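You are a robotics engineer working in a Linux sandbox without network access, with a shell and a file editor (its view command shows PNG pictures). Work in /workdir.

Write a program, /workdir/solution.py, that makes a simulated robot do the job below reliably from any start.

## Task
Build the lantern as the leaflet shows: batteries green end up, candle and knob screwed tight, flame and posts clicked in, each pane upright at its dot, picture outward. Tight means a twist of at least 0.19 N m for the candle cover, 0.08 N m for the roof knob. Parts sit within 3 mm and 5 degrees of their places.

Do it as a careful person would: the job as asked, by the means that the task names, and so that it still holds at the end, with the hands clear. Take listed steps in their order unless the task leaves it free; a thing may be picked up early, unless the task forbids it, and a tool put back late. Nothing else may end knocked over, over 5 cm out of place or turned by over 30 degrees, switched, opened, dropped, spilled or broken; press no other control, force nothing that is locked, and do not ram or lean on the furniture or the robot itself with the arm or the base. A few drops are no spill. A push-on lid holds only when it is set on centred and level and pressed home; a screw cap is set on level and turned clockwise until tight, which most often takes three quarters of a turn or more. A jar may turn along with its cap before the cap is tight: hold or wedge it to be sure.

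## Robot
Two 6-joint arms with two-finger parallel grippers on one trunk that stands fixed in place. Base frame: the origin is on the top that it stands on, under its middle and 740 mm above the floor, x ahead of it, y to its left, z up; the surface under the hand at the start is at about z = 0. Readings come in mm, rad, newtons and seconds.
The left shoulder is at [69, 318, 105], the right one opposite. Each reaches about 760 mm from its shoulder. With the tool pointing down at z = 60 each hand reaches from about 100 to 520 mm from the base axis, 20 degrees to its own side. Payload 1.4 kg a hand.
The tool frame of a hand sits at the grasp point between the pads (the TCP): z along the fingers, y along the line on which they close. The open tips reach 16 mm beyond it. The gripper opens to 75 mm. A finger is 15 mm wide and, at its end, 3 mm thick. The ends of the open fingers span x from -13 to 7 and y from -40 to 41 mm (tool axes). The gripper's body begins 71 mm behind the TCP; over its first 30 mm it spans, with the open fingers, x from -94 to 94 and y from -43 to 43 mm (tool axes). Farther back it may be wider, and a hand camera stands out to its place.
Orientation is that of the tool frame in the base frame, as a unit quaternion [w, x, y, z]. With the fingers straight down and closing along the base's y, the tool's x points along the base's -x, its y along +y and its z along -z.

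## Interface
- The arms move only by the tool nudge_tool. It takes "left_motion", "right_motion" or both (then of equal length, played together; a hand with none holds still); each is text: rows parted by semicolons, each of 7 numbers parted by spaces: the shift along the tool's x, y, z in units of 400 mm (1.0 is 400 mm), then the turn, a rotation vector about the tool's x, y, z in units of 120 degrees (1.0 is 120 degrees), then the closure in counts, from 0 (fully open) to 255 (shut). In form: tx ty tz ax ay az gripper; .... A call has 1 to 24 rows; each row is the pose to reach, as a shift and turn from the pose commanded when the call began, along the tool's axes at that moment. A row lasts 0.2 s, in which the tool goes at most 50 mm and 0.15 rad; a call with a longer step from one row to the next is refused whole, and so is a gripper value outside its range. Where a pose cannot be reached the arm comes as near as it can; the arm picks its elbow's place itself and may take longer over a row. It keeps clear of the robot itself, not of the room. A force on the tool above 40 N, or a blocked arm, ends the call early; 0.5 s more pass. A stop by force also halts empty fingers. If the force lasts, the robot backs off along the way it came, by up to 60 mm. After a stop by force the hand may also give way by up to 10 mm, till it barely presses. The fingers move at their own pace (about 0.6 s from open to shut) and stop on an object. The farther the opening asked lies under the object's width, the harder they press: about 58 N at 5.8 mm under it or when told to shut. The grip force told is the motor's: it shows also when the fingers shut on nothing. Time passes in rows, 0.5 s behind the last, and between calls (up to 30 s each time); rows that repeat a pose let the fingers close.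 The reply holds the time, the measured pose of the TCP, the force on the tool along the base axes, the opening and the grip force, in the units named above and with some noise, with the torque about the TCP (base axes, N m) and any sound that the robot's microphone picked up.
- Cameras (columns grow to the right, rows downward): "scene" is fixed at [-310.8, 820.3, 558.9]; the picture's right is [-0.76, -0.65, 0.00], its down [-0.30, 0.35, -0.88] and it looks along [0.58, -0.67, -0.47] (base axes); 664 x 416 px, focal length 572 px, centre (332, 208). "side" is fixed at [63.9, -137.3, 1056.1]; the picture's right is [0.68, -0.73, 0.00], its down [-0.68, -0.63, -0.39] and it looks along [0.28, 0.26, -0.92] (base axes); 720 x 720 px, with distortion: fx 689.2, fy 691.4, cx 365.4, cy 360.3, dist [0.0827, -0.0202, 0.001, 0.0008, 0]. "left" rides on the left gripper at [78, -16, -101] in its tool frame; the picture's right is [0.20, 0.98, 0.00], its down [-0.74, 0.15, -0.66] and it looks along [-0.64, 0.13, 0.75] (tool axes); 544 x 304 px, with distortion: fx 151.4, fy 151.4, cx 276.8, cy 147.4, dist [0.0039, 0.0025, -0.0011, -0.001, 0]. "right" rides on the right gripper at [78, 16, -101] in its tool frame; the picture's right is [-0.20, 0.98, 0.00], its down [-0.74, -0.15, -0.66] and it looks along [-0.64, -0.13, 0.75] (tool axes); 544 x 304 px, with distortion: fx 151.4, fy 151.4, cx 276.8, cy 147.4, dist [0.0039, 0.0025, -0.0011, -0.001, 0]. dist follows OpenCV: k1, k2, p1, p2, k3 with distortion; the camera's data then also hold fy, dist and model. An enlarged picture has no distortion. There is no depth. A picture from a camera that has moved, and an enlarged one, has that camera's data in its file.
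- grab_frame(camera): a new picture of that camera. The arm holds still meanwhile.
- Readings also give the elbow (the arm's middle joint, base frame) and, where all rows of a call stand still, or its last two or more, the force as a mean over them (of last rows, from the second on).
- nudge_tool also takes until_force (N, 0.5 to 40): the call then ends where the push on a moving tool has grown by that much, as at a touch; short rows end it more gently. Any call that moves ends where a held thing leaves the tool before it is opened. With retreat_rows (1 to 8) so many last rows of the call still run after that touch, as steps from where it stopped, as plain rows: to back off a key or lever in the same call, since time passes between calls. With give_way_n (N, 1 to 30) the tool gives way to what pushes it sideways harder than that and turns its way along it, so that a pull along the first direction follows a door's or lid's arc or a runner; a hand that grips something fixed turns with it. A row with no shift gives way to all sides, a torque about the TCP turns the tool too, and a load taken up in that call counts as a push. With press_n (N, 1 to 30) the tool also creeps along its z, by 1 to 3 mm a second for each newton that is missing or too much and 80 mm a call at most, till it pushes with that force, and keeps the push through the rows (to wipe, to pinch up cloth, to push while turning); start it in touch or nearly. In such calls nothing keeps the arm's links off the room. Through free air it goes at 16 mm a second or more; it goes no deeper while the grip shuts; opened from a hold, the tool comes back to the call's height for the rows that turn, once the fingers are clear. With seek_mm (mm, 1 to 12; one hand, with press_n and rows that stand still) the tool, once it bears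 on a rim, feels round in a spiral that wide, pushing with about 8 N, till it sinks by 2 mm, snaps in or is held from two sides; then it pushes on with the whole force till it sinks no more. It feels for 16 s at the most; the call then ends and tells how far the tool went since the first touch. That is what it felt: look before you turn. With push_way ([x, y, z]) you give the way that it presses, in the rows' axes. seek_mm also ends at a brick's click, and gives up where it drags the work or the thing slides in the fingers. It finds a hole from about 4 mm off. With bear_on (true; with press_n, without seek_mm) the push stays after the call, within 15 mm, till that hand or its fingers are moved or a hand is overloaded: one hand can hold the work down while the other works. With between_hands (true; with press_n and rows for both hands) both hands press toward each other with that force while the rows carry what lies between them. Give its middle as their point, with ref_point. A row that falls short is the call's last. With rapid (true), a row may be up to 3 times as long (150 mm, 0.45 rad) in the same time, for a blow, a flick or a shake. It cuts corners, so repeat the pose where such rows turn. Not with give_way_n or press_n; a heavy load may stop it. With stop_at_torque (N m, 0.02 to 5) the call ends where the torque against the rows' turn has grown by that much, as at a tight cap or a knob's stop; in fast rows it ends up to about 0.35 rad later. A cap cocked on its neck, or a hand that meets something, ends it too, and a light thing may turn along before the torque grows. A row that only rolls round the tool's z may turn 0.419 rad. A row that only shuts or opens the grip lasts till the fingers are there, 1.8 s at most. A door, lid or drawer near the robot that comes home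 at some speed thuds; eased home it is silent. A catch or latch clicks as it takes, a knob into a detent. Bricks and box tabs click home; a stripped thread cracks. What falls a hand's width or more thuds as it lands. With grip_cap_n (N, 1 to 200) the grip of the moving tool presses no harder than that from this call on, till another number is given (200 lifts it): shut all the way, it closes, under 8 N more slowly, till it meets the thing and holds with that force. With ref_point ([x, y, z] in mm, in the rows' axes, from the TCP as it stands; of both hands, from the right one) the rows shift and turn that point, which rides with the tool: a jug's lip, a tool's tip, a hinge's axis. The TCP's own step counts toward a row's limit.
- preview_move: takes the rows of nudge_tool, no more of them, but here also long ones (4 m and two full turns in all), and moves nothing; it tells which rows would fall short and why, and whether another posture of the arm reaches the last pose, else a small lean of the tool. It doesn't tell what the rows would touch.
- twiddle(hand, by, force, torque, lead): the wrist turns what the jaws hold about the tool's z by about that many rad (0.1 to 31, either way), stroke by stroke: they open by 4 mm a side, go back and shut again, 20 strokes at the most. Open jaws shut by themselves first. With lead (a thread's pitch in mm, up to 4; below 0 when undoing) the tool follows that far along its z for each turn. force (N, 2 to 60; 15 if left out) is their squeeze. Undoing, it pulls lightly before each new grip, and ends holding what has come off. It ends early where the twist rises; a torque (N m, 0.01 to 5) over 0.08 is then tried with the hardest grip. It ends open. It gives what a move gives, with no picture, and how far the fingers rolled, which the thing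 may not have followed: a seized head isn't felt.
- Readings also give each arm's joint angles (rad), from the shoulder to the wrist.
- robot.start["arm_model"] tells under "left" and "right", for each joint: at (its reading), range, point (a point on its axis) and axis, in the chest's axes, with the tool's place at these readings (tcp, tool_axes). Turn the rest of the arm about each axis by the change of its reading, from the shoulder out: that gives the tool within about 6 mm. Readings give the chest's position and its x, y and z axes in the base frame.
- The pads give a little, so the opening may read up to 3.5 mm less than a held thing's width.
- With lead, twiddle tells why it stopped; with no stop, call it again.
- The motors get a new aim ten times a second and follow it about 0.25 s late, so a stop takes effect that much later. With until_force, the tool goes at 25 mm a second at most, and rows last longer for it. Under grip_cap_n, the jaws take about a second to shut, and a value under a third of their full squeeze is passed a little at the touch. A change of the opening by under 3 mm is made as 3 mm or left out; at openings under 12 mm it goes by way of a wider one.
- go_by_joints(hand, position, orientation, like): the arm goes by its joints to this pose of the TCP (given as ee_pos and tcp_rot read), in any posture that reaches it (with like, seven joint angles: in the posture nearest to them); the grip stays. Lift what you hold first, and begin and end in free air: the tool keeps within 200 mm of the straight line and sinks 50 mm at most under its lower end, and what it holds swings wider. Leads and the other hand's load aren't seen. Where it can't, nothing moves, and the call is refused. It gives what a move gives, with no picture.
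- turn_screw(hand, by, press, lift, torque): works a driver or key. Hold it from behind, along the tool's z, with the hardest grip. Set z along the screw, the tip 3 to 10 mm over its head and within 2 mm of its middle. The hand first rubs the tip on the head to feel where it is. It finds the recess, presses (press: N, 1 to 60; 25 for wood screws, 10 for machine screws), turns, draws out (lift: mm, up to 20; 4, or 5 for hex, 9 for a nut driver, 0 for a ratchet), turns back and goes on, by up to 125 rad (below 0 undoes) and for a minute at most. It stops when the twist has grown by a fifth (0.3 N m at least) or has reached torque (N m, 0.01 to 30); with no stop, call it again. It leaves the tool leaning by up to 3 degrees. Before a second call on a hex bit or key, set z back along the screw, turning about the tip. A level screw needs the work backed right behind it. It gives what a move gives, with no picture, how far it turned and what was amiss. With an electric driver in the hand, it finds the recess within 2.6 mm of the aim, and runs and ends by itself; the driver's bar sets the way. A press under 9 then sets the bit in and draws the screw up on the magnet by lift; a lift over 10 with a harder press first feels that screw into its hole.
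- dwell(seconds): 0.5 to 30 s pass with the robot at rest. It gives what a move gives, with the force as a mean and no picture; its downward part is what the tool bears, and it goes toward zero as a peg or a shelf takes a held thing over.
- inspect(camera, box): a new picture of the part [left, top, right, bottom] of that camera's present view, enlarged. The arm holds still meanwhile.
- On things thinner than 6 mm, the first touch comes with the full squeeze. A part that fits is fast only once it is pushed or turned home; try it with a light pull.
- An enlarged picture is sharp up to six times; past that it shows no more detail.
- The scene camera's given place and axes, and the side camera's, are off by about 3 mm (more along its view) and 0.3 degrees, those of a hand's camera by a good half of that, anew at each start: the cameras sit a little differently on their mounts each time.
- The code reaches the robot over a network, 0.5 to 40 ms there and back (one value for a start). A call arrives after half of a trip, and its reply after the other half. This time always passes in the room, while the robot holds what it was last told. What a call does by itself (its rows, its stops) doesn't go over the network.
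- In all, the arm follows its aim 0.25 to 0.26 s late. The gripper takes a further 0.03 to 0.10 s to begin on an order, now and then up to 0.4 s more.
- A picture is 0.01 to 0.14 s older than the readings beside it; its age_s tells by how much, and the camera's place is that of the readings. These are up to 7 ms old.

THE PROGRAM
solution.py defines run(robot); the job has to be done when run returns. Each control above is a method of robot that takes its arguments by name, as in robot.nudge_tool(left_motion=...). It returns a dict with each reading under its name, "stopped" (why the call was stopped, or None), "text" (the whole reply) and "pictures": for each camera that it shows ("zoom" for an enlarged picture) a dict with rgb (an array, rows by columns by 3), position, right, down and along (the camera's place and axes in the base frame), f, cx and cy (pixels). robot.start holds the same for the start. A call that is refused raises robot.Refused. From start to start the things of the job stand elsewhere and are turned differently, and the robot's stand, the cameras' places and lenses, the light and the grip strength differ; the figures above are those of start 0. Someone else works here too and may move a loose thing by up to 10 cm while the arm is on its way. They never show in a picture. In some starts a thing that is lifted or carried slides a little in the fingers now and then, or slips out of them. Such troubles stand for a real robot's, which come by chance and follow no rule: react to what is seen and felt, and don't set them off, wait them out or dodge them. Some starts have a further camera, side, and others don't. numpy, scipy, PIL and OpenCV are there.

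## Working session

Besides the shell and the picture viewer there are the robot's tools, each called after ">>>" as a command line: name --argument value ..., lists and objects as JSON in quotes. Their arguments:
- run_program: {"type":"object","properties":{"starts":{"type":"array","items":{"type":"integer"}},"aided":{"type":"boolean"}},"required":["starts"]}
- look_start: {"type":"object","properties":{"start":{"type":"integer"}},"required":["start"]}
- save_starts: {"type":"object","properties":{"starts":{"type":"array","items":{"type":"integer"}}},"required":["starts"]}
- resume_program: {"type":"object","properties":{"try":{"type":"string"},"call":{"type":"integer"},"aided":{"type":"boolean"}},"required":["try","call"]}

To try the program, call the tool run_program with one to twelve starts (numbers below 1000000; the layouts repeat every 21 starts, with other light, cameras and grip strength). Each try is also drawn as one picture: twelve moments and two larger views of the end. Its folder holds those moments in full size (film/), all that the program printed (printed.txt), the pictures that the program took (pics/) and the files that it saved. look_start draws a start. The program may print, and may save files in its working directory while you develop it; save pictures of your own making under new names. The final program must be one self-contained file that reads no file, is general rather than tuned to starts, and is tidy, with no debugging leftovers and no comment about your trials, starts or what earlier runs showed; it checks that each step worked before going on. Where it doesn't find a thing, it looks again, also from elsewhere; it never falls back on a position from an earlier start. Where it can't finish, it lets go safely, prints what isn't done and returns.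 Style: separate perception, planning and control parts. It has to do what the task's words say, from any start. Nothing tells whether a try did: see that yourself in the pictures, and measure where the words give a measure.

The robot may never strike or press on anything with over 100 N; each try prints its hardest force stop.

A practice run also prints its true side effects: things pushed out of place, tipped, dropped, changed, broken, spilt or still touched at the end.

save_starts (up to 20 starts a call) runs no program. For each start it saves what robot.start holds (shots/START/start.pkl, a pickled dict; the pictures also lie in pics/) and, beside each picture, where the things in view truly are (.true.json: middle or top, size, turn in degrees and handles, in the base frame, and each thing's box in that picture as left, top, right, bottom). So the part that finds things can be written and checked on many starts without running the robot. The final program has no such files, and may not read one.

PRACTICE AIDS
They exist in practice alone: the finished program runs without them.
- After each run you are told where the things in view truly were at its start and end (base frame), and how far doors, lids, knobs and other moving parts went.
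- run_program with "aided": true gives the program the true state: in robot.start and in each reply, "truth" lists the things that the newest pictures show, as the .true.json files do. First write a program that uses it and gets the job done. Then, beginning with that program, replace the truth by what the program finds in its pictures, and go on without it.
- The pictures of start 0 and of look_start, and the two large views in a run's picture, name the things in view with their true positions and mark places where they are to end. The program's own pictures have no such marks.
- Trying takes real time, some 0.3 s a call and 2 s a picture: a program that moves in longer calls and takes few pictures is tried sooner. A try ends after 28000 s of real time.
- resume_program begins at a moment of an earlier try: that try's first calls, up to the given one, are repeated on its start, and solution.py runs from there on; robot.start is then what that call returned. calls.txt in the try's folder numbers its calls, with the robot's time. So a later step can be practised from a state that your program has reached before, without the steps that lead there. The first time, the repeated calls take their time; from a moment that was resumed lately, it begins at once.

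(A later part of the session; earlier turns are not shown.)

```bash
cd /workdir && ls -la . src dev && wc -l src/*.py dev/*.py && cat src/a_geometry.py src/b_shape.py
```

```text
.:
total 48
drwxr-xr-x  9 agent agent 4096 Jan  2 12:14 .
drwxr-xr-x 22 root  root  4096 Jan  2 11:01 ..
drwxr-xr-x  3 agent agent 4096 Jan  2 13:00 dev
drwxr-xr-x  2 agent agent 4096 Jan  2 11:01 pics
drwxr-xr-x 19 agent agent 4096 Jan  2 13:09 runs
drwxr-xr-x 41 agent agent 4096 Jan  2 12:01 shots
-rw-r--r--  1 agent agent 4624 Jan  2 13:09 solution.py
drwxr-xr-x  2 agent agent 4096 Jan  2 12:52 src
drwxr-xr-x  3 agent agent 4096 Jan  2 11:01 start0
drwxr-xr-x  2 agent agent 4096 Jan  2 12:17 view

dev:
total 340
drwxr-xr-x 3 agent agent   4096 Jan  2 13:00 .
drwxr-xr-x 9 agent agent   4096 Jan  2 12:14 ..
drwxr-xr-x 2 agent agent   4096 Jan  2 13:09 __pycache__
-rwxr-xr-x 1 agent agent     51 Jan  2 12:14 build.sh
-rw-r--r-- 1 agent agent 138479 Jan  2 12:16 cal1.pkl
-rw-r--r-- 1 agent agent   1124 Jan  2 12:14 cal1.py
-rw-r--r-- 1 agent agent   2077 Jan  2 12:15 cal2.py
-rw-r--r-- 1 agent agent   2391 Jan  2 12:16 cal3.py
-rw-r--r-- 1 agent agent   3088 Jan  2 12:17 cal4.py
-rw-r--r-- 1 agent agent   2372 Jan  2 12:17 cal5.py
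-rw-r--r-- 1 agent agent    551 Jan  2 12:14 draw.py
-rw-r--r-- 1 agent agent   4605 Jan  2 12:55 exp_batt.py
-rw-r--r-- 1 agent agent   3904 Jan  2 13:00 exp_cover.py
-rw-r--r-- 1 agent agent    526 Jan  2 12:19 grip1.py
-rw-r--r-- 1 agent agent   3691 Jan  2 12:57 harness.py
-rw-r--r-- 1 agent agent   1913 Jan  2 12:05 k0.py
-rwxr-xr-x 1 agent agent    131 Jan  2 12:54 lg
-rw-r--r-- 1 agent agent  78519 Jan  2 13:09 lib.py
-rw-r--r-- 1 agent agent   1162 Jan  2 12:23 prof.py
-rw-r--r-- 1 agent agent   1607 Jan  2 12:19 reach.py
-rw-r--r-- 1 agent agent   1929 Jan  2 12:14 refine.py
-rw-r--r-- 1 agent agent     15 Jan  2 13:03 resume.txt
-rw-r--r-- 1 agent agent   1670 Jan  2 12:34 scene.py
-rw-r--r-- 1 agent agent   1386 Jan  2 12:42 shapes.py
-rw-r--r-- 1 agent agent    847 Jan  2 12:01 sheet.py
-rw-r--r-- 1 agent agent   1190 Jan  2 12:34 t1.py
-rw-r--r-- 1 agent agent   1516 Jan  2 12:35 t2.py
-rw-r--r-- 1 agent agent    930 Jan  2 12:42 t3.py
-rw-r--r-- 1 agent agent    626 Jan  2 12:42 t4.py
-rw-r--r-- 1 agent agent   1172 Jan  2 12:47 t5.py
-rw-r--r-- 1 agent agent    278 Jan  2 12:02 truth.py
-rw-r--r-- 1 agent agent   1057 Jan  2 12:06 vz.py

src:
total 104
drwxr-xr-x 2 agent agent  4096 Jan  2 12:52 .
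drwxr-xr-x 9 agent agent  4096 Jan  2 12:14 ..
-rw-r--r-- 1 agent agent  4024 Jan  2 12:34 a_geometry.py
-rw-r--r-- 1 agent agent  9296 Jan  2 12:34 b_shape.py
-rw-r--r-- 1 agent agent  7011 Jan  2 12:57 c_parts.py
-rw-r--r-- 1 agent agent  6157 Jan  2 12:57 d_robot.py
-rw-r--r-- 1 agent agent 11234 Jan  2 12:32 e_fit.py
-rw-r--r-- 1 agent agent  9152 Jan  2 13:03 f_belief.py
-rw-r--r-- 1 agent agent  5521 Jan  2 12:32 g_eyes.py
-rw-r--r-- 1 agent agent 12627 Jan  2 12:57 i_plan.py
-rw-r--r-- 1 agent agent  6857 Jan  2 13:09 j_control.py
-rw-r--r-- 1 agent agent  6640 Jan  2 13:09 k_skills.py
   157 src/a_geometry.py
   183 src/b_shape.py
   116 src/c_parts.py
   132 src/d_robot.py
   219 src/e_fit.py
   191 src/f_belief.py
   108 src/g_eyes.py
   271 src/i_plan.py
   134 src/j_control.py
   131 src/k_skills.py
    16 dev/cal1.py
    25 dev/cal2.py
    28 dev/cal3.py
    32 dev/cal4.py
    30 dev/cal5.py
    11 dev/draw.py
    76 dev/exp_batt.py
    66 dev/exp_cover.py
     8 dev/grip1.py
    66 dev/harness.py
    37 dev/k0.py
  1642 dev/lib.py
    12 dev/prof.py
    29 dev/reach.py
    30 dev/refine.py
    31 dev/scene.py
    21 dev/shapes.py
    18 dev/sheet.py
    16 dev/t1.py
    23 dev/t2.py
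    11 dev/t3.py
    10 dev/t4.py
    18 dev/t5.py
     7 dev/truth.py
    21 dev/vz.py
  3926 total
"""Builds the lantern kit with a two-armed robot.

Parts of this file: geometry, models of the parts and of the robot, perception,
planning, control, and the job itself.  Lengths are in mm and angles in rad;
a pose is a 4 x 4 matrix.
"""
import itertools
import math

import cv2
import numpy as np
from scipy.sparse.csgraph import dijkstra
from scipy.spatial import ConvexHull
from scipy.spatial.distance import cdist
from scipy.spatial.transform import Rotation

# ============================================================================
# Geometry
# ============================================================================

DEG = math.pi / 180
UP = np.array([0.0, 0.0, 1.0])


def vec(*values):
    return np.array(values, float)


def unit(v):
    v = np.asarray(v, float)
    return v / (np.linalg.norm(v, axis=-1, keepdims=True) + 1e-12)


def norm(v):
    return float(np.linalg.norm(v))


def wrap(angle, period=2 * math.pi):
    return (angle + period / 2) % period - period / 2


def pose(rotation=None, position=None):
    T = np.eye(4)
    if rotation is not None:
        T[:3, :3] = rotation
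    if position is not None:
        T[:3, 3] = position
    return T


def shift(x=0.0, y=0.0, z=0.0):
    return pose(None, (x, y, z))


def turn_x(a):
    c, s = math.cos(a), math.sin(a)
    return np.array([[1, 0, 0, 0], [0, c, -s, 0], [0, s, c, 0], [0, 0, 0, 1.0]])


def turn_y(a):
    c, s = math.cos(a), math.sin(a)
    return np.array([[c, 0, s, 0], [0, 1, 0, 0], [-s, 0, c, 0], [0, 0, 0, 1.0]])


def turn_z(a):
    c, s = math.cos(a), math.sin(a)
    return np.array([[c, -s, 0, 0], [s, c, 0, 0], [0, 0, 1, 0], [0, 0, 0, 1.0]])


def inverse(T):
    return pose(T[:3, :3].T, -T[:3, :3].T @ T[:3, 3])


def apply(T, points):
    return np.asarray(points, float) @ T[:3, :3].T + T[:3, 3]


def rotation_of(rotvec):
    return cv2.Rodrigues(np.ascontiguousarray(rotvec, float))[0]


def rotvec_of(R):
    return Rotation.from_matrix(R[:3, :3]).as_rotvec()


def nudge_of(twist):
    """The pose for a shift and a rotation vector, given as six numbers."""
    return pose(rotation_of(twist[3:6]), twist[:3])


def twist_of(T):
    return np.concatenate([T[:3, 3], rotvec_of(T)])


def yaw_of(T):
    return math.atan2(T[1, 0], T[0, 0])


def tilt_of(T):
    return math.acos(np.clip(T[2, 2], -1, 1))


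def standing(x, y, z=0.0, yaw=0.0):
    return shift(x, y, z) @ turn_z(yaw)


def along(axis, position=(0, 0, 0), hint=(1.0, 0.0, 0.0)):
    """A pose whose z is this axis and whose x is near the hint."""
    z = unit(axis)
    y = np.cross(z, hint)
    if norm(y) < 1e-3:
        y = np.cross(z, np.roll(hint, 1) + 0.1)
    y = unit(y)
    return pose(np.column_stack([np.cross(y, z), y, z]), position)


def blend(A, B, share):
    """The pose this share of the way from A to B."""
    R = A[:3, :3] @ rotation_of(share * rotvec_of(A[:3, :3].T @ B[:3, :3]))
    return pose(R, A[:3, 3] + share * (B[:3, 3] - A[:3, 3]))


def gap_between(A, B):
    """Distance and angle between two poses."""
    return norm(A[:3, 3] - B[:3, 3]), norm(rotvec_of(A[:3, :3].T @ B[:3, :3]))



def about(point, T):
    """The motion T carried out about this point."""
    return shift(*point) @ T @ shift(*-np.asarray(point, float))


def turn_onto(a, b):
    """The least turn that takes direction a to direction b."""
    axis = np.cross(unit(a), unit(b))
    return pose(rotation_of(unit(axis) * math.atan2(norm(axis), unit(a) @ unit(b))))


def adjoint(T):
    """Takes a twist in the frame T to the frame that T is given in."""
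    A = np.zeros((6, 6))
    A[:3, :3] = A[3:, 3:] = T[:3, :3]
    x, y, z = T[:3, 3]
    A[:3, 3:] = np.array([[0, -z, y], [z, 0, -x], [-y, x, 0]]) @ T[:3, :3]
    return A


def turns(axis, angles):
    """A stack of turns about axis 0, 1 or 2."""
    T = np.zeros((len(angles), 4, 4))
    a, b = (axis + 1) % 3, (axis + 2) % 3
    T[:, axis, axis] = T[:, 3, 3] = 1
    T[:, a, a] = T[:, b, b] = np.cos(angles)
    T[:, b, a] = np.sin(angles)
    T[:, a, b] = -T[:, b, a]
    return T

# ============================================================================
# Models: shapes
# ============================================================================

# Log brightness, log red/green and log blue/green against the table top, and their spreads.
MATERIALS = {
    "any": ((0.0, 0.0, 0.0), (99.0, 99.0, 99.0)),
    "brown": ((-0.45, 0.28, -0.23), (0.70, 0.14, 0.17)),
    "hollow": ((-1.50, 0.20, -0.15), (0.70, 0.25, 0.25)),
    "black": ((-0.90, -0.01, 0.02), (0.70, 0.10, 0.12)),
    "white": ((0.65, 0.00, 0.00), (0.45, 0.10, 0.12)),
    "wax": ((0.35, 0.00, -0.13), (0.55, 0.08, 0.11)),
    "wax top": ((0.60, 0.00, -0.10), (0.50, 0.08, 0.11)),
    "finger": ((-1.00, 0.00, 0.00), (0.65, 0.10, 0.12)),
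    "wood": ((0.15, 0.10, -0.30), (0.55, 0.09, 0.14)),
    "slate": ((-0.65, -0.11, -0.05), (0.60, 0.08, 0.10)),
    "lime": ((-0.15, -0.50, -0.60), (0.70, 0.22, 0.28)),
    "green": ((-0.30, -0.65, -0.42), (0.70, 0.30, 0.22)),
    "blue": ((-0.15, -0.30, 0.58), (0.70, 0.25, 0.27)),
    "pink": ((0.20, 0.48, 0.22), (0.70, 0.22, 0.16)),
    "yellow": ((0.05, 0.17, -1.00), (0.70, 0.15, 0.42)),
    "orange": ((0.10, 0.40, -0.95), (0.70, 0.18, 0.42)),
    "red": ((-0.45, 1.05, 0.10), (0.70, 0.42, 0.25)),
    "brass": ((-0.35, 0.25, -0.80), (0.85, 0.18, 0.40)),
}
MATERIAL_INDEX = {name: k for k, name in enumerate(MATERIALS)}
MATERIAL_MEAN = np.array([m for m, _ in MATERIALS.values()], np.float32)
MATERIAL_SPREAD = np.array([s for _, s in MATERIALS.values()], np.float32)


class Solid:
    """A convex body, as its corners and its bounding planes."""

    def __init__(self, corners):
        hull = ConvexHull(corners)
        self.corners = np.asarray(corners, float)[hull.vertices]
        self.seams = np.asarray(corners, float)[np.vstack([hull.simplices[:, [k, k - 1]] for k in range(3)])]
        self.planes = np.unique(hull.equations.round(6), axis=0)
        self.centre = (self.corners.min(0) + self.corners.max(0)) / 2
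        self.radius = np.linalg.norm(self.corners - self.centre, axis=1).max()

    def hides(self, eye, points, skin):
        """Which points lie behind this body, grown by skin, as seen from the eye."""
        start = self.planes[:, :3] @ eye + self.planes[:, 3] - skin
        slope = (points - eye) @ self.planes[:, :3].T
        with np.errstate(divide="ignore", invalid="ignore"):
            reach = -start / slope
        enter = np.where(slope < 0, reach, 0.0).max(1)
        leave = np.where(slope >= 0, reach, 1.0).min(1)
        return np.maximum(enter, 0.0) < np.minimum(leave, 1.0)

    def distance(self, points):
        """A lower bound of the points' distance from the body; negative inside."""
        return (points @ self.planes[:, :3].T + self.planes[:, 3]).max(-1)


def box_corners(x, y, z):
    return np.array(list(itertools.product(x, y, z)), float)


def square(half, z):
    return box_corners((-half, half), (-half, half), (z,))


def ring(radius, z, centre=(0, 0), count=16):
    a = np.arange(count) * 2 * math.pi / count
    return np.column_stack([centre[0] + radius * np.cos(a), centre[1] + radius * np.sin(a), np.full(count, z)])


class Shape:
    """What a thing looks like: samples of its edges, round flanks, and convex bodies.

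    An edge sample is a row of: point, tangent, and for each of its two faces the
    normal and the way that leads into that face; then the two materials.
    """

    def __init__(self):
        self.samples = np.zeros((0, 20))
        self.flanks = []
        self.solids = []

    def body(self, *corners):
        self.solids.append(Solid(np.vstack(corners)))
        return self

    def add(self, points, tangent, normals, ways, materials):
        columns = [points, tangent, normals[0], ways[0], normals[1], ways[1]]
        rows = [np.broadcast_to(c, np.shape(points)) for c in columns]
        ids = np.broadcast_to([MATERIAL_INDEX[m] for m in materials], (len(points), 2))
        self.samples = np.vstack([self.samples, np.hstack(rows + [ids])])

    def sweep(self, outline, outward, profile, materials, skip=()):
        """Edges of a profile of (offset, z), listed with the body on its left, run round an outline."""
        tangent = np.cross(UP, outward)
        steps = unit(np.diff(np.array(profile, float), axis=0))
        for k in range(1, len(profile) - 1):
            if k in skip:
                continue
            ways = [sign * (outward * step[0] + UP * step[1]) for sign, step in ((-1, steps[k - 1]), (1, steps[k]))]
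            normals = [outward * step[1] - UP * step[0] for step in steps[k - 1:k + 1]]
            points = outline + outward * profile[k][0] + UP * profile[k][1]
            self.add(points, tangent, normals, ways, materials[k - 1:k + 1])
        return self

    def lathe(self, profile, materials, centre=(0, 0), count=24, skip=(), flanks=()):
        """A round form; the profile's offsets are radii."""
        outward = ring(1.0, 0.0, count=count)
        for k in flanks:
            self.flanks.append((vec(*centre, 0), profile[k], profile[k + 1], MATERIAL_INDEX[materials[k]]))
        return self.sweep(vec(*centre, 0), outward, profile, materials, skip)

    def oblong(self, half, profile, materials, centre=(0, 0), count=(8, 8), inset=0.0, skip=()):
        """A rectangular form; the profile's offsets add to the half sizes."""
        for axis, sign in itertools.product((0, 1), (-1, 1)):
            n = count[1 - axis]
            outline, outward = np.zeros((n, 3)), np.zeros((n, 3))
            outline[:, axis], outward[:, axis] = sign * half[axis], sign
            outline[:, 1 - axis] = (half[1 - axis] - inset) * ((np.arange(n) + 0.5) * 2 / max(n, 1) - 1)
            self.sweep(outline + vec(*centre, 0), outward, profile, materials, skip)
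        return self

    def line(self, start, end, normals, materials, count):
        """A straight outer edge between two faces with these normals."""
        tangent = unit(np.subtract(end, start))
        first, second = (unit(n - tangent * (tangent @ n)) for n in np.array(normals, float))
        ways = unit(first * (first @ second) - second), unit(second * (first @ second) - first)
        share = ((np.arange(count) + 0.5) / count)[:, None]
        self.add(start + share * np.subtract(end, start), tangent, (first, second), ways, materials)
        return self

    def uprights(self, half, heights, material, centre=(0, 0), count=8):
        """The four upright edges of a block."""
        for sx, sy in itertools.product((-1, 1), (-1, 1)):
            x, y = centre[0] + sx * half[0], centre[1] + sy * half[1]
            self.line(vec(x, y, heights[0]), vec(x, y, heights[1]), [(sx, 0, 0), (0, sy, 0)], (material,) * 2, count)
        return self

    def edges(self, eye):
        """The edges that face the eye: points, tangents, ways into the inner face, both materials."""
        S = self.samples
        sight = unit(eye - S[:, 0:3])
        first, second = (sight * S[:, 6:9]).sum(1) > 0.03, (sight * S[:, 12:15]).sum(1) > 0.03
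        keep = (first != second) | (first & (S[:, 18] != S[:, 19]))
        way = np.where(first[:, None], S[:, 9:12], S[:, 15:18])
        inner = np.where(first, S[:, 18], S[:, 19])
        outer = np.where(first & second, S[:, 19], 0)
        rows = [np.column_stack([S[:, 0:6], way, inner, outer])[keep]]
        for centre, (r0, z0), (r1, z1), material in self.flanks:
            e = eye - centre
            cosine = (r0 + (r1 - r0) / (z1 - z0) * (e[2] - z0)) / (math.hypot(e[0], e[1]) + 1e-9)
            if abs(cosine) < 0.98:
                count = int(np.clip(abs(z1 - z0) / 2.5, 2, 14))
                share = ((np.arange(count) + 0.5) / count)[:, None]
                for sign in (-1, 1):
                    a = math.atan2(e[1], e[0]) + sign * math.acos(cosine)
                    out = vec(math.cos(a), math.sin(a), 0)
                    step = out * (r1 - r0) + UP * (z1 - z0)
                    rest = np.concatenate([unit(step), -out, [material, 0]])
                    rows.append(np.hstack([centre + out * r0 + UP * z0 + share * step, np.tile(rest, (count, 1))]))
        return np.vstack(rows)



class Kind:
    """A sort of thing: its shape, how many turns about z leave it alike (0: any), and its width in a grip.

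    A hold is a point of it between the pads, which close along its y, and how far that point
    lies inside the fingers' outline.
    """

    def __init__(self, name, shape, folds=1, width=0.0, holds=(), tilts=(0, 12, 22, 32, 42), skin=0.4):
        self.name, self.shape, self.folds, self.width, self.skin = name, shape, folds, width, skin
        self.holds, self.tilts = holds, tilts
        corners = np.vstack([solid.corners for solid in shape.solids])
        self.low, self.high = corners.min(0), corners.max(0)
        self.middle = (self.low + self.high) / 2
        self.corners = box_corners(*zip(self.low, self.high))
        self.radius = float(np.linalg.norm(corners[:, :2], axis=1).max())
        seams = np.vstack([solid.seams for solid in shape.solids])
        share = np.linspace(0, 1, 15)[:, None, None]
        points = np.vstack([corners, (seams[:, 0] * share + seams[:, 1] * (1 - share)).reshape(-1, 3)])
        self.points = points[np.unique(np.round(points / max(7.0, self.radius / 5)), axis=0, return_index=True)[1]]
```

```bash
cd /workdir && cat src/c_parts.py src/d_robot.py
```

```text
# ============================================================================
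# Models: the kit
# ============================================================================

BASE_TOP, HOLDER_TOP, CELL_FLOOR = 24.0, 38.0, 24.0
POST_PITCH, CELL_PITCH, DOT_REACH = 48.0, 16.6, 61.0
SIDES = {"green": (0, -1), "blue": (1, 0), "pink": (0, 1), "yellow": (-1, 0)}
CORNERS = ((1, -1), (1, 1), (-1, 1), (-1, -1))


def base_shape():
    s = Shape().body(square(68.5, 0), square(68.5, BASE_TOP - 1.5)).body(ring(25.6, 20), ring(25.6, HOLDER_TOP - 1.2))
    s.oblong((69.75, 69.75), [(-9, 0.3), (0, 0.3), (0, 23.9), (-9, 23.9)], ["brown"] * 3, count=(14, 14), inset=9)
    for colour, (x, y) in SIDES.items():
        s.lathe([(9, 24.3), (5, 24.3), (0, 24.3)], ["brown", colour], (x * DOT_REACH, y * DOT_REACH), 14)
    for x, y in CORNERS:
        s.oblong((5, 5), [(3, BASE_TOP), (1, BASE_TOP), (0.5, BASE_TOP - 1), (0.5, 10)], ["brown", "brown", "hollow"],
                 (x * POST_PITCH, y * POST_PITCH), (3, 3), 0.5)
    s.lathe([(30, BASE_TOP), (25.65, BASE_TOP), (25.65, HOLDER_TOP), (20, HOLDER_TOP)], ["brown", "black", "black"],
            count=36, flanks=[1])
    for x in (-1, 0, 1):
        s.lathe([(9, HOLDER_TOP), (7.45, HOLDER_TOP), (7.45, 25)], ["black", "hollow"], (x * CELL_PITCH, 0), 12)
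    return s


def battery_shape(r=7.0, re=6.9, z0=0.3, zg=36.2, z1=49.5):
    s = Shape().body(ring(6.7, 0.5), ring(6.7, 49.3))
    return s.lathe([(0, z0), (re, z0), (r, 2), (r, zg), (r, 48), (re, z1), (0, z1)],
                   ["black", "black", "black", "lime", "lime", "lime"], count=18, skip=(2, 4), flanks=(2, 3))


def cover_shape(r=29.0, z0=0.0, z1=62.0):
    s = Shape().body(ring(28.8, 0.3, count=24), ring(28.8, 61.3, count=24))
    s.lathe([(20, z0), (r, z0), (r, z1), (20, z1)], ["wax", "wax", "wax top"], count=40, flanks=[1])
    return s.lathe([(9, z1), (3.0, z1 - 0.7), (3.0, 55)], ["wax top", "wax"], count=12)


def flame_shape(rp=2.7, z0=0.0, r0=1.9, rs=3.8, zs=6.8, r1=6.2, z1=9.6, r2=6.35, z2=17.5, r3=3.8, z3=25.9, r4=0.3, z4=34.0):
    s = Shape().body(ring(3.6, 7.3), ring(6, 10), ring(6.1, 17.8), ring(0.2, 33)).body(ring(2.5, 0.3), ring(2.5, 7))
    profile = [(0, z0), (r0, z0), (rp, 1.2), (rp, zs), (rs, zs), (r1, z1), (r2, z2), (r3, z3), (r4, z4)]
    return s.lathe(profile, ["wax"] * 3 + ["orange"] * 5, count=14, flanks=(2, 4, 5, 6, 7))


def post_shape(h=8.0, top=110.0, peg=12.0, hp=5.0, rt=3.4, zt=115.0, rc=2.0, zc=117.0):
    s = Shape().body(square(7.8, 0.2), square(7.8, top - 0.3)).body(square(hp - 0.3, -peg + 0.5), square(hp - 0.3, 0))
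    s.body(ring(3, top - 1, count=8), ring(3, zt, count=8))
    s.uprights((h, h), (0, top), "brown", count=16).uprights((hp, hp), (-peg + 1.5, 0), "brown", count=4)
    for x, y in CORNERS:
        s.oblong((2, 2), [(-1, top - 5), (0, top - 5), (0, top), (-1, top)], ["brown"] * 3, ((h - 2) * x, (h - 2) * y), (2, 2), skip=(1,))
    s.oblong((h, h), [(-2, 0), (0, 0), (0, 5)], ["brown"] * 2, count=(2, 2), inset=-2.5)
    s.oblong((hp - 0.6, hp - 0.6), [(-2, -peg), (0, -peg), (0.6, -peg + 1.5)], ["brown"] * 2, count=(3, 3))
    return s.lathe([(rt, top), (rt, zt), (rc, zc), (0, zc)], ["brown"] * 3, count=10, flanks=(0, 1))


def pane_shape(colour, w=43.0, t=1.5, top=109.0):
    s = Shape().body(box_corners((-42.8, 42.8), (-1.3, 1.3), (0.2, 108.8)))
    s.oblong((w, t), [(-1, 0), (0, 0), (0, top), (-1, top)], [colour] * 3, count=(20, 1))
    return s.uprights((w, t), (0, top), colour, count=20)


def frame_shape(h=60.8, z0=0.0, z1=8.0, o=35.1, r=4.0, c=0.8):
    s = Shape()
    for k in range(4):
        s.body(apply(turn_z(k * math.pi / 2), box_corners((-60, 60), (36, 60), (1.2, 6.8))))
    s.oblong((h, h), [(-9, z0), (0, z0), (0, z1), (-9, z1)], ["brown"] * 3, count=(14, 14), inset=4)
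    s.oblong((o, o), [(9, z1), (0, z1 - c), (0, z0 + c), (9, z0)], ["brown"] * 3, count=(10, 10), inset=2)
    for x, y in CORNERS:
        s.lathe([(9, z1), (r, z1 - c), (r, z0 + c), (9, z0)], ["brown", "hollow", "brown"], (x * POST_PITCH, y * POST_PITCH), 10)
    return s


def roof_shape(h=66.0, z0=5.4, z1=9.2, ha=19.5, za=42.0, hb=15.6, hb2=15.6, zb=61.0, r=2.7, zs=70.0, hp=34.0):
    s = Shape().body(square(h - 0.5, z0 + 0.3), square(h - 0.5, z1 - 0.3), square(ha - 0.5, za - 0.5))
    s.body(box_corners((0.7 - hb, hb - 0.7), (0.7 - hb2, hb2 - 0.7), (za - 3, zb - 0.5))).body(square(hp - 0.5, 0.3), square(hp - 0.5, z0))
    s.body(ring(2.6, zb - 1, count=8), ring(2.6, zs - 0.5, count=8))
    s.oblong((h, h), [(-9, z0), (0, z0), (0, z1), (ha - h, za)], ["slate"] * 3, count=(14, 14), inset=3)
    s.oblong((hb, hb2), [(0, za), (0, zb), (-5, zb)], ["slate"] * 2, count=(5, 5), inset=2).uprights((hb - 0.4, hb2 - 0.4), (za, zb - 1), "slate", count=4)
    s.oblong((hp, hp), [(-9, 0), (0, 0), (0, z0)], ["slate"] * 2, count=(8, 8), inset=2)
    for x, y in CORNERS:
        s.line(vec(h * x, h * y, z1), vec(ha * x, ha * y, za), [(x * (za - z1), 0, h - ha), (0, y * (za - z1), h - ha)], ("slate",) * 2, 10)
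    return s.lathe([(9, zb), (r, zb), (r, zs - 0.4), (0, zs - 0.4)], ["slate", "brass", "brass"], count=12, flanks=[1])


def knob_shape(r=11.5, z0=0.0, z1=12.5, r2=9.6, z2=17.6, r3=6.1, z3=22.6, z4=22.9):
    s = Shape().body(ring(r - 0.5, 0.4), ring(r - 0.5, z1), ring(r2 - 0.5, z2), ring(r3 - 0.5, z3 - 0.4))
    return s.lathe([(0, z0), (r, z0), (r, z1), (r2, z2), (r3, z3), (0.1, z4)], ["brass", "brass", "red", "red", "red"], count=20, flanks=(1, 2, 3, 4))


def board_shape(hx, hy, top):
    s = Shape().body(box_corners((0.5 - hx, hx - 0.5), (0.5 - hy, hy - 0.5), (0, top - 0.5)))
    return s.oblong((hx, hy), [(-5, 0), (0, 0), (0, top), (-5, top)], ["wood"] * 3, count=(int(hx / 5) + 1, int(hy / 5) + 1), inset=3)


def stand_shape():
    s = Shape().body(box_corners((-35, 35), (-76, 76), (0, 4)))
    for side in (-1, 1):
        s.body(box_corners((-35, 35), (side * 36, side * 66), (0, 17.5)))
    return s


BASE = Kind("base", base_shape())
BATTERY = Kind("battery", battery_shape(), 0, 14.0, [((0, 0, 44), 8)])
COVER = Kind("candle cover", cover_shape(), 0, 58.0, [((0, 0, 48), 10)], (0, 10, 20, 30, 40))
FLAME = Kind("flame", flame_shape(), 0, 12.8, [((0, 0, 15), 6.2)], (-48, -42, 0, 22, 40, 70, 76))
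POST = Kind("post", post_shape(), 4, 16.0, [((0, 0, 80), 10), ((0, 0, 98), 10)])
PANES = {colour: Kind(name + " pane", pane_shape(colour), 1, 3.0, [((x, 0, 92), 11) for x in (-14, 0, 14)], (25, 32, 39, 46, 53))
         for colour, name in (("green", "giraffe"), ("blue", "fish"), ("pink", "flower"), ("yellow", "butterfly"))}
FRAME = Kind("top frame", frame_shape(), 4, 26.0, [((x, y, 5), 8) for x in (-8, 8) for y in (-48, 48)])
ROOF = Kind("roof", roof_shape(), 4, 32.0, [((0, 0, 55), 8)])
KNOB = Kind("knob", knob_shape(), 0, 23.0, [((0, 0, 8.5), 6.5)], (15, 22, 29, 36))
BAR = Kind("bar", board_shape(105, 22.5, 17), 2)
PANE_RACK = Kind("pane rack", board_shape(116, 60, 14), 2)
POST_RACK = Kind("post rack", board_shape(105, 30, 19), 2)
STAND = Kind("stand", stand_shape(), 2)


# ============================================================================
# Models: the robot
# ============================================================================

HANDS = ("left", "right")
OTHER = {"left": "right", "right": "left"}
SIDE = {"left": 1, "right": -1}
JOINT_LOW = vec(-2.5, -1.54, 0.035, -1.536, -1.536, -2.059)
JOINT_HIGH = vec(2.5, 2.06, 3.05, 1.536, 1.536, 2.059)
JOINT_STIFFNESS = vec(80, 80, 80, 10, 10, 10)
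FULL_OPENING = 75.0
DOWNWARD = pose(np.diag([-1.0, 1.0, -1.0]))
WRIST_TO_TCP = vec(44, 0, 166.3)
# For each joint: the step that leads to it, its axis, its sense and its angle at a reading of zero.
JOINTS = ((shift(), 2, 1, 0), (shift(20, 0, 105), 1, 1, 0), (shift(0, 0, 264), 1, 1, -math.pi / 2),
          (shift(245, 0, 60), 1, 1, -math.pi / 2), (shift(0, 0, -74), 0, -1, 0), (shift(), 2, -1, 0))
FLANGE = DOWNWARD @ shift(*WRIST_TO_TCP)


def arm_foot(hand):
    return shift(60, 300 * SIDE[hand], 0)


def joints_of(hand, reading):
    """The six joint angles of a reading, counted alike for both arms."""
    j, mirror = reading[hand + "_joint angles"], -SIDE[hand]
    return vec(mirror * j[0], j[1], j[3], j[4], mirror * (j[5] - math.pi / 2), mirror * j[6])


def link_frames(foot, Q):
    """For a stack of postures: the frames after each joint, and the tool's."""
    frames, T = [], foot
    for k, (step, axis, sense, zero) in enumerate(JOINTS):
        T = T @ step @ turns(axis, sense * Q[:, k] + zero)
        frames.append(T)
    return frames + [T @ FLANGE]


def tool_pose(foot, q):
    return link_frames(foot, q[None])[-1][0]


def postures(foot, tools):
    """The joint angles for a stack of tool poses; NaN where the arm is too short."""
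    tools = inverse(foot) @ np.reshape(tools, (-1, 4, 4))
    R = tools[:, :3, :3]
    wrist = tools[:, :3, 3] - R @ WRIST_TO_TCP
    swing = np.arctan2(wrist[:, 1], wrist[:, 0])
    M = turns(2, -swing)[:, :3, :3] @ R @ DOWNWARD[:3, :3]
    pitch = np.arctan2(M[:, 0, 2], M[:, 2, 2])
    out = np.hypot(wrist[:, 0], wrist[:, 1]) + 74 * np.sin(pitch) - 20
    up = wrist[:, 2] + 74 * np.cos(pitch) - 105
    forearm = math.hypot(245, 60)
    cosine = (out ** 2 + up ** 2 - 264 ** 2 - forearm ** 2) / (2 * 264 * forearm)
    bend = np.arccos(np.where(np.abs(cosine) < 1, cosine, np.nan))
    shoulder = np.arctan2(out, up) - np.arctan2(forearm * np.sin(bend), 264 + forearm * np.cos(bend))
    elbow = bend + math.atan2(60, 245)
    return np.column_stack([swing, shoulder, elbow, pitch + math.pi - shoulder - elbow,
                            np.arcsin(np.clip(M[:, 1, 2], -1, 1)), -np.arctan2(M[:, 1, 0], M[:, 1, 1])])


def joint_screws(foot, q):
    """The twist of each joint in the base frame, as columns; and the weight's torque on each, in N m."""
    frames = np.array(link_frames(foot, q[None]))[:, 0]
    axes = np.array([sense * frames[k, :3, axis] for k, (_, axis, sense, _) in enumerate(JOINTS)])
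    screws = np.hstack([np.cross(frames[:6, :3, 3], axes), axes])
    torque = np.zeros(6)
    for last, mass, point in ((2, 1.5, frames[2, :3, 3]), (3, 1.0, frames[3, :3, 3]), (6, 1.0, apply(frames[6], (-40, 0, -100)))):
        torque[:last] += (screws[:last, 2] + np.cross(axes[:last], point)[:, 2]) * mass * 9.81e-3
    return screws.T, torque


def finger_back(z):
    return np.interp(z, (-55, -47, -37, 16), (-96, -96, -57, -5))


def finger_thickness(z):
    return np.interp(z, (-45, -14, 16), (22, 7.5, 3))


def finger_shape(side, front=7.0, tip=16.0, t0=2.25, t1=7.3, z1=-13.1, t2=21.0, back=-4.6, back2=-50.3, in0=0.0, in2=1.5):
    """One finger, with its inner face at y = 0."""
    s = Shape()
    for levels in ((16, -14), (-14, -37, -45, -55)):
        s.body([(x, side * y, z) for z in levels for x in (7, finger_back(z)) for y in (0, finger_thickness(z))])
    faces = ("finger", "finger")
    for (ta, za), (tb, zb) in (((t0, tip - 1), (t1, z1)), ((t1, z1), (t2, -45))):
        s.line(vec(front, side * ta, za), vec(front, side * tb, zb), [(1, 0, 0), (0, side, 0)], faces, 12)
    s.line(vec(back, side * in0, tip), vec(back2, side * in2, -30), [(0, -side, 0), (-1, 0, 1)], faces, 20)
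    return s


FINGER_KINDS = {side: Kind("finger", finger_shape(side), skin=1.0) for side in (-1, 1)}
PALM = [Solid(box_corners((-98, 7), (-41, 41), (-83, -55)))]


def pad_point(bite):
    """The point in the tool's frame that lies this far inside both long edges of the fingers."""
    return vec(7 - bite, 0, 28 - 2.414 * bite)


def hand_balls(hand, opening):
    """Balls (x, y, z, radius) in the tool's frame that fill the hand; the fingers' come first."""
    balls = []
    for z in (14.3, 9.5, 4, -2, -9, -17, -27, -38, -47):
        r = finger_thickness(z) / 2 + 0.2
        count = int((7 - finger_back(z)) / max(5.5, 1.7 * r)) + 1
        balls += [(x, side * (opening / 2 + r), z, r) for x in np.linspace(7 - r, finger_back(z) + r, count) for side in (-1, 1)]
    balls += [(x, y, -68, 16) for x in (-84, -59, -33, -7) for y in (-27, 0, 27)]
    balls += [(-84, 0, -94, 17), (87, -18 * SIDE[hand], -111, 20), (55, -12 * SIDE[hand], -116, 14), (20, -6 * SIDE[hand], -120, 14)]
    balls += [(-44, 0, z, 33) for z in (-105, -138, -170)]
    return np.array(balls)


# Balls that fill the links, by the frame that carries them.
LINK_BALLS = {
    0: np.array([(0, 0, 35, 52), (15, 0, 100, 55)], float),
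    1: np.array([(0, 0, z, 46) for z in (55, 105, 155, 210)] + [(0, 0, 264, 54)], float),
    2: np.array([(-25, 0, 30, 44), (25, 0, 45, 46)] + [(x, 0, 60, 43) for x in (70, 115, 160, 205, 245)], float),
    3: np.array([(35, 0, -28, 38), (45, 0, -74, 38), (75, 0, -74, 38)], float),
}
COARSE_BALLS = 7 + sum(len(balls) for balls in LINK_BALLS.values())


def arm_balls(foot, Q, tool_balls):
    """For a stack of postures: the balls' centres, and their radii. The links' balls come last."""
    frames = link_frames(foot, Q)
    groups = [(frames[6], tool_balls)] + [(frames[k], LINK_BALLS[k]) for k in (3, 2, 1, 0)]
    centres = [balls[:, :3] @ T[:, :3, :3].transpose(0, 2, 1) + T[:, None, :3, 3] for T, balls in groups]
    return np.concatenate(centres, axis=1), np.concatenate([balls[:, 3] for _, balls in groups])
```

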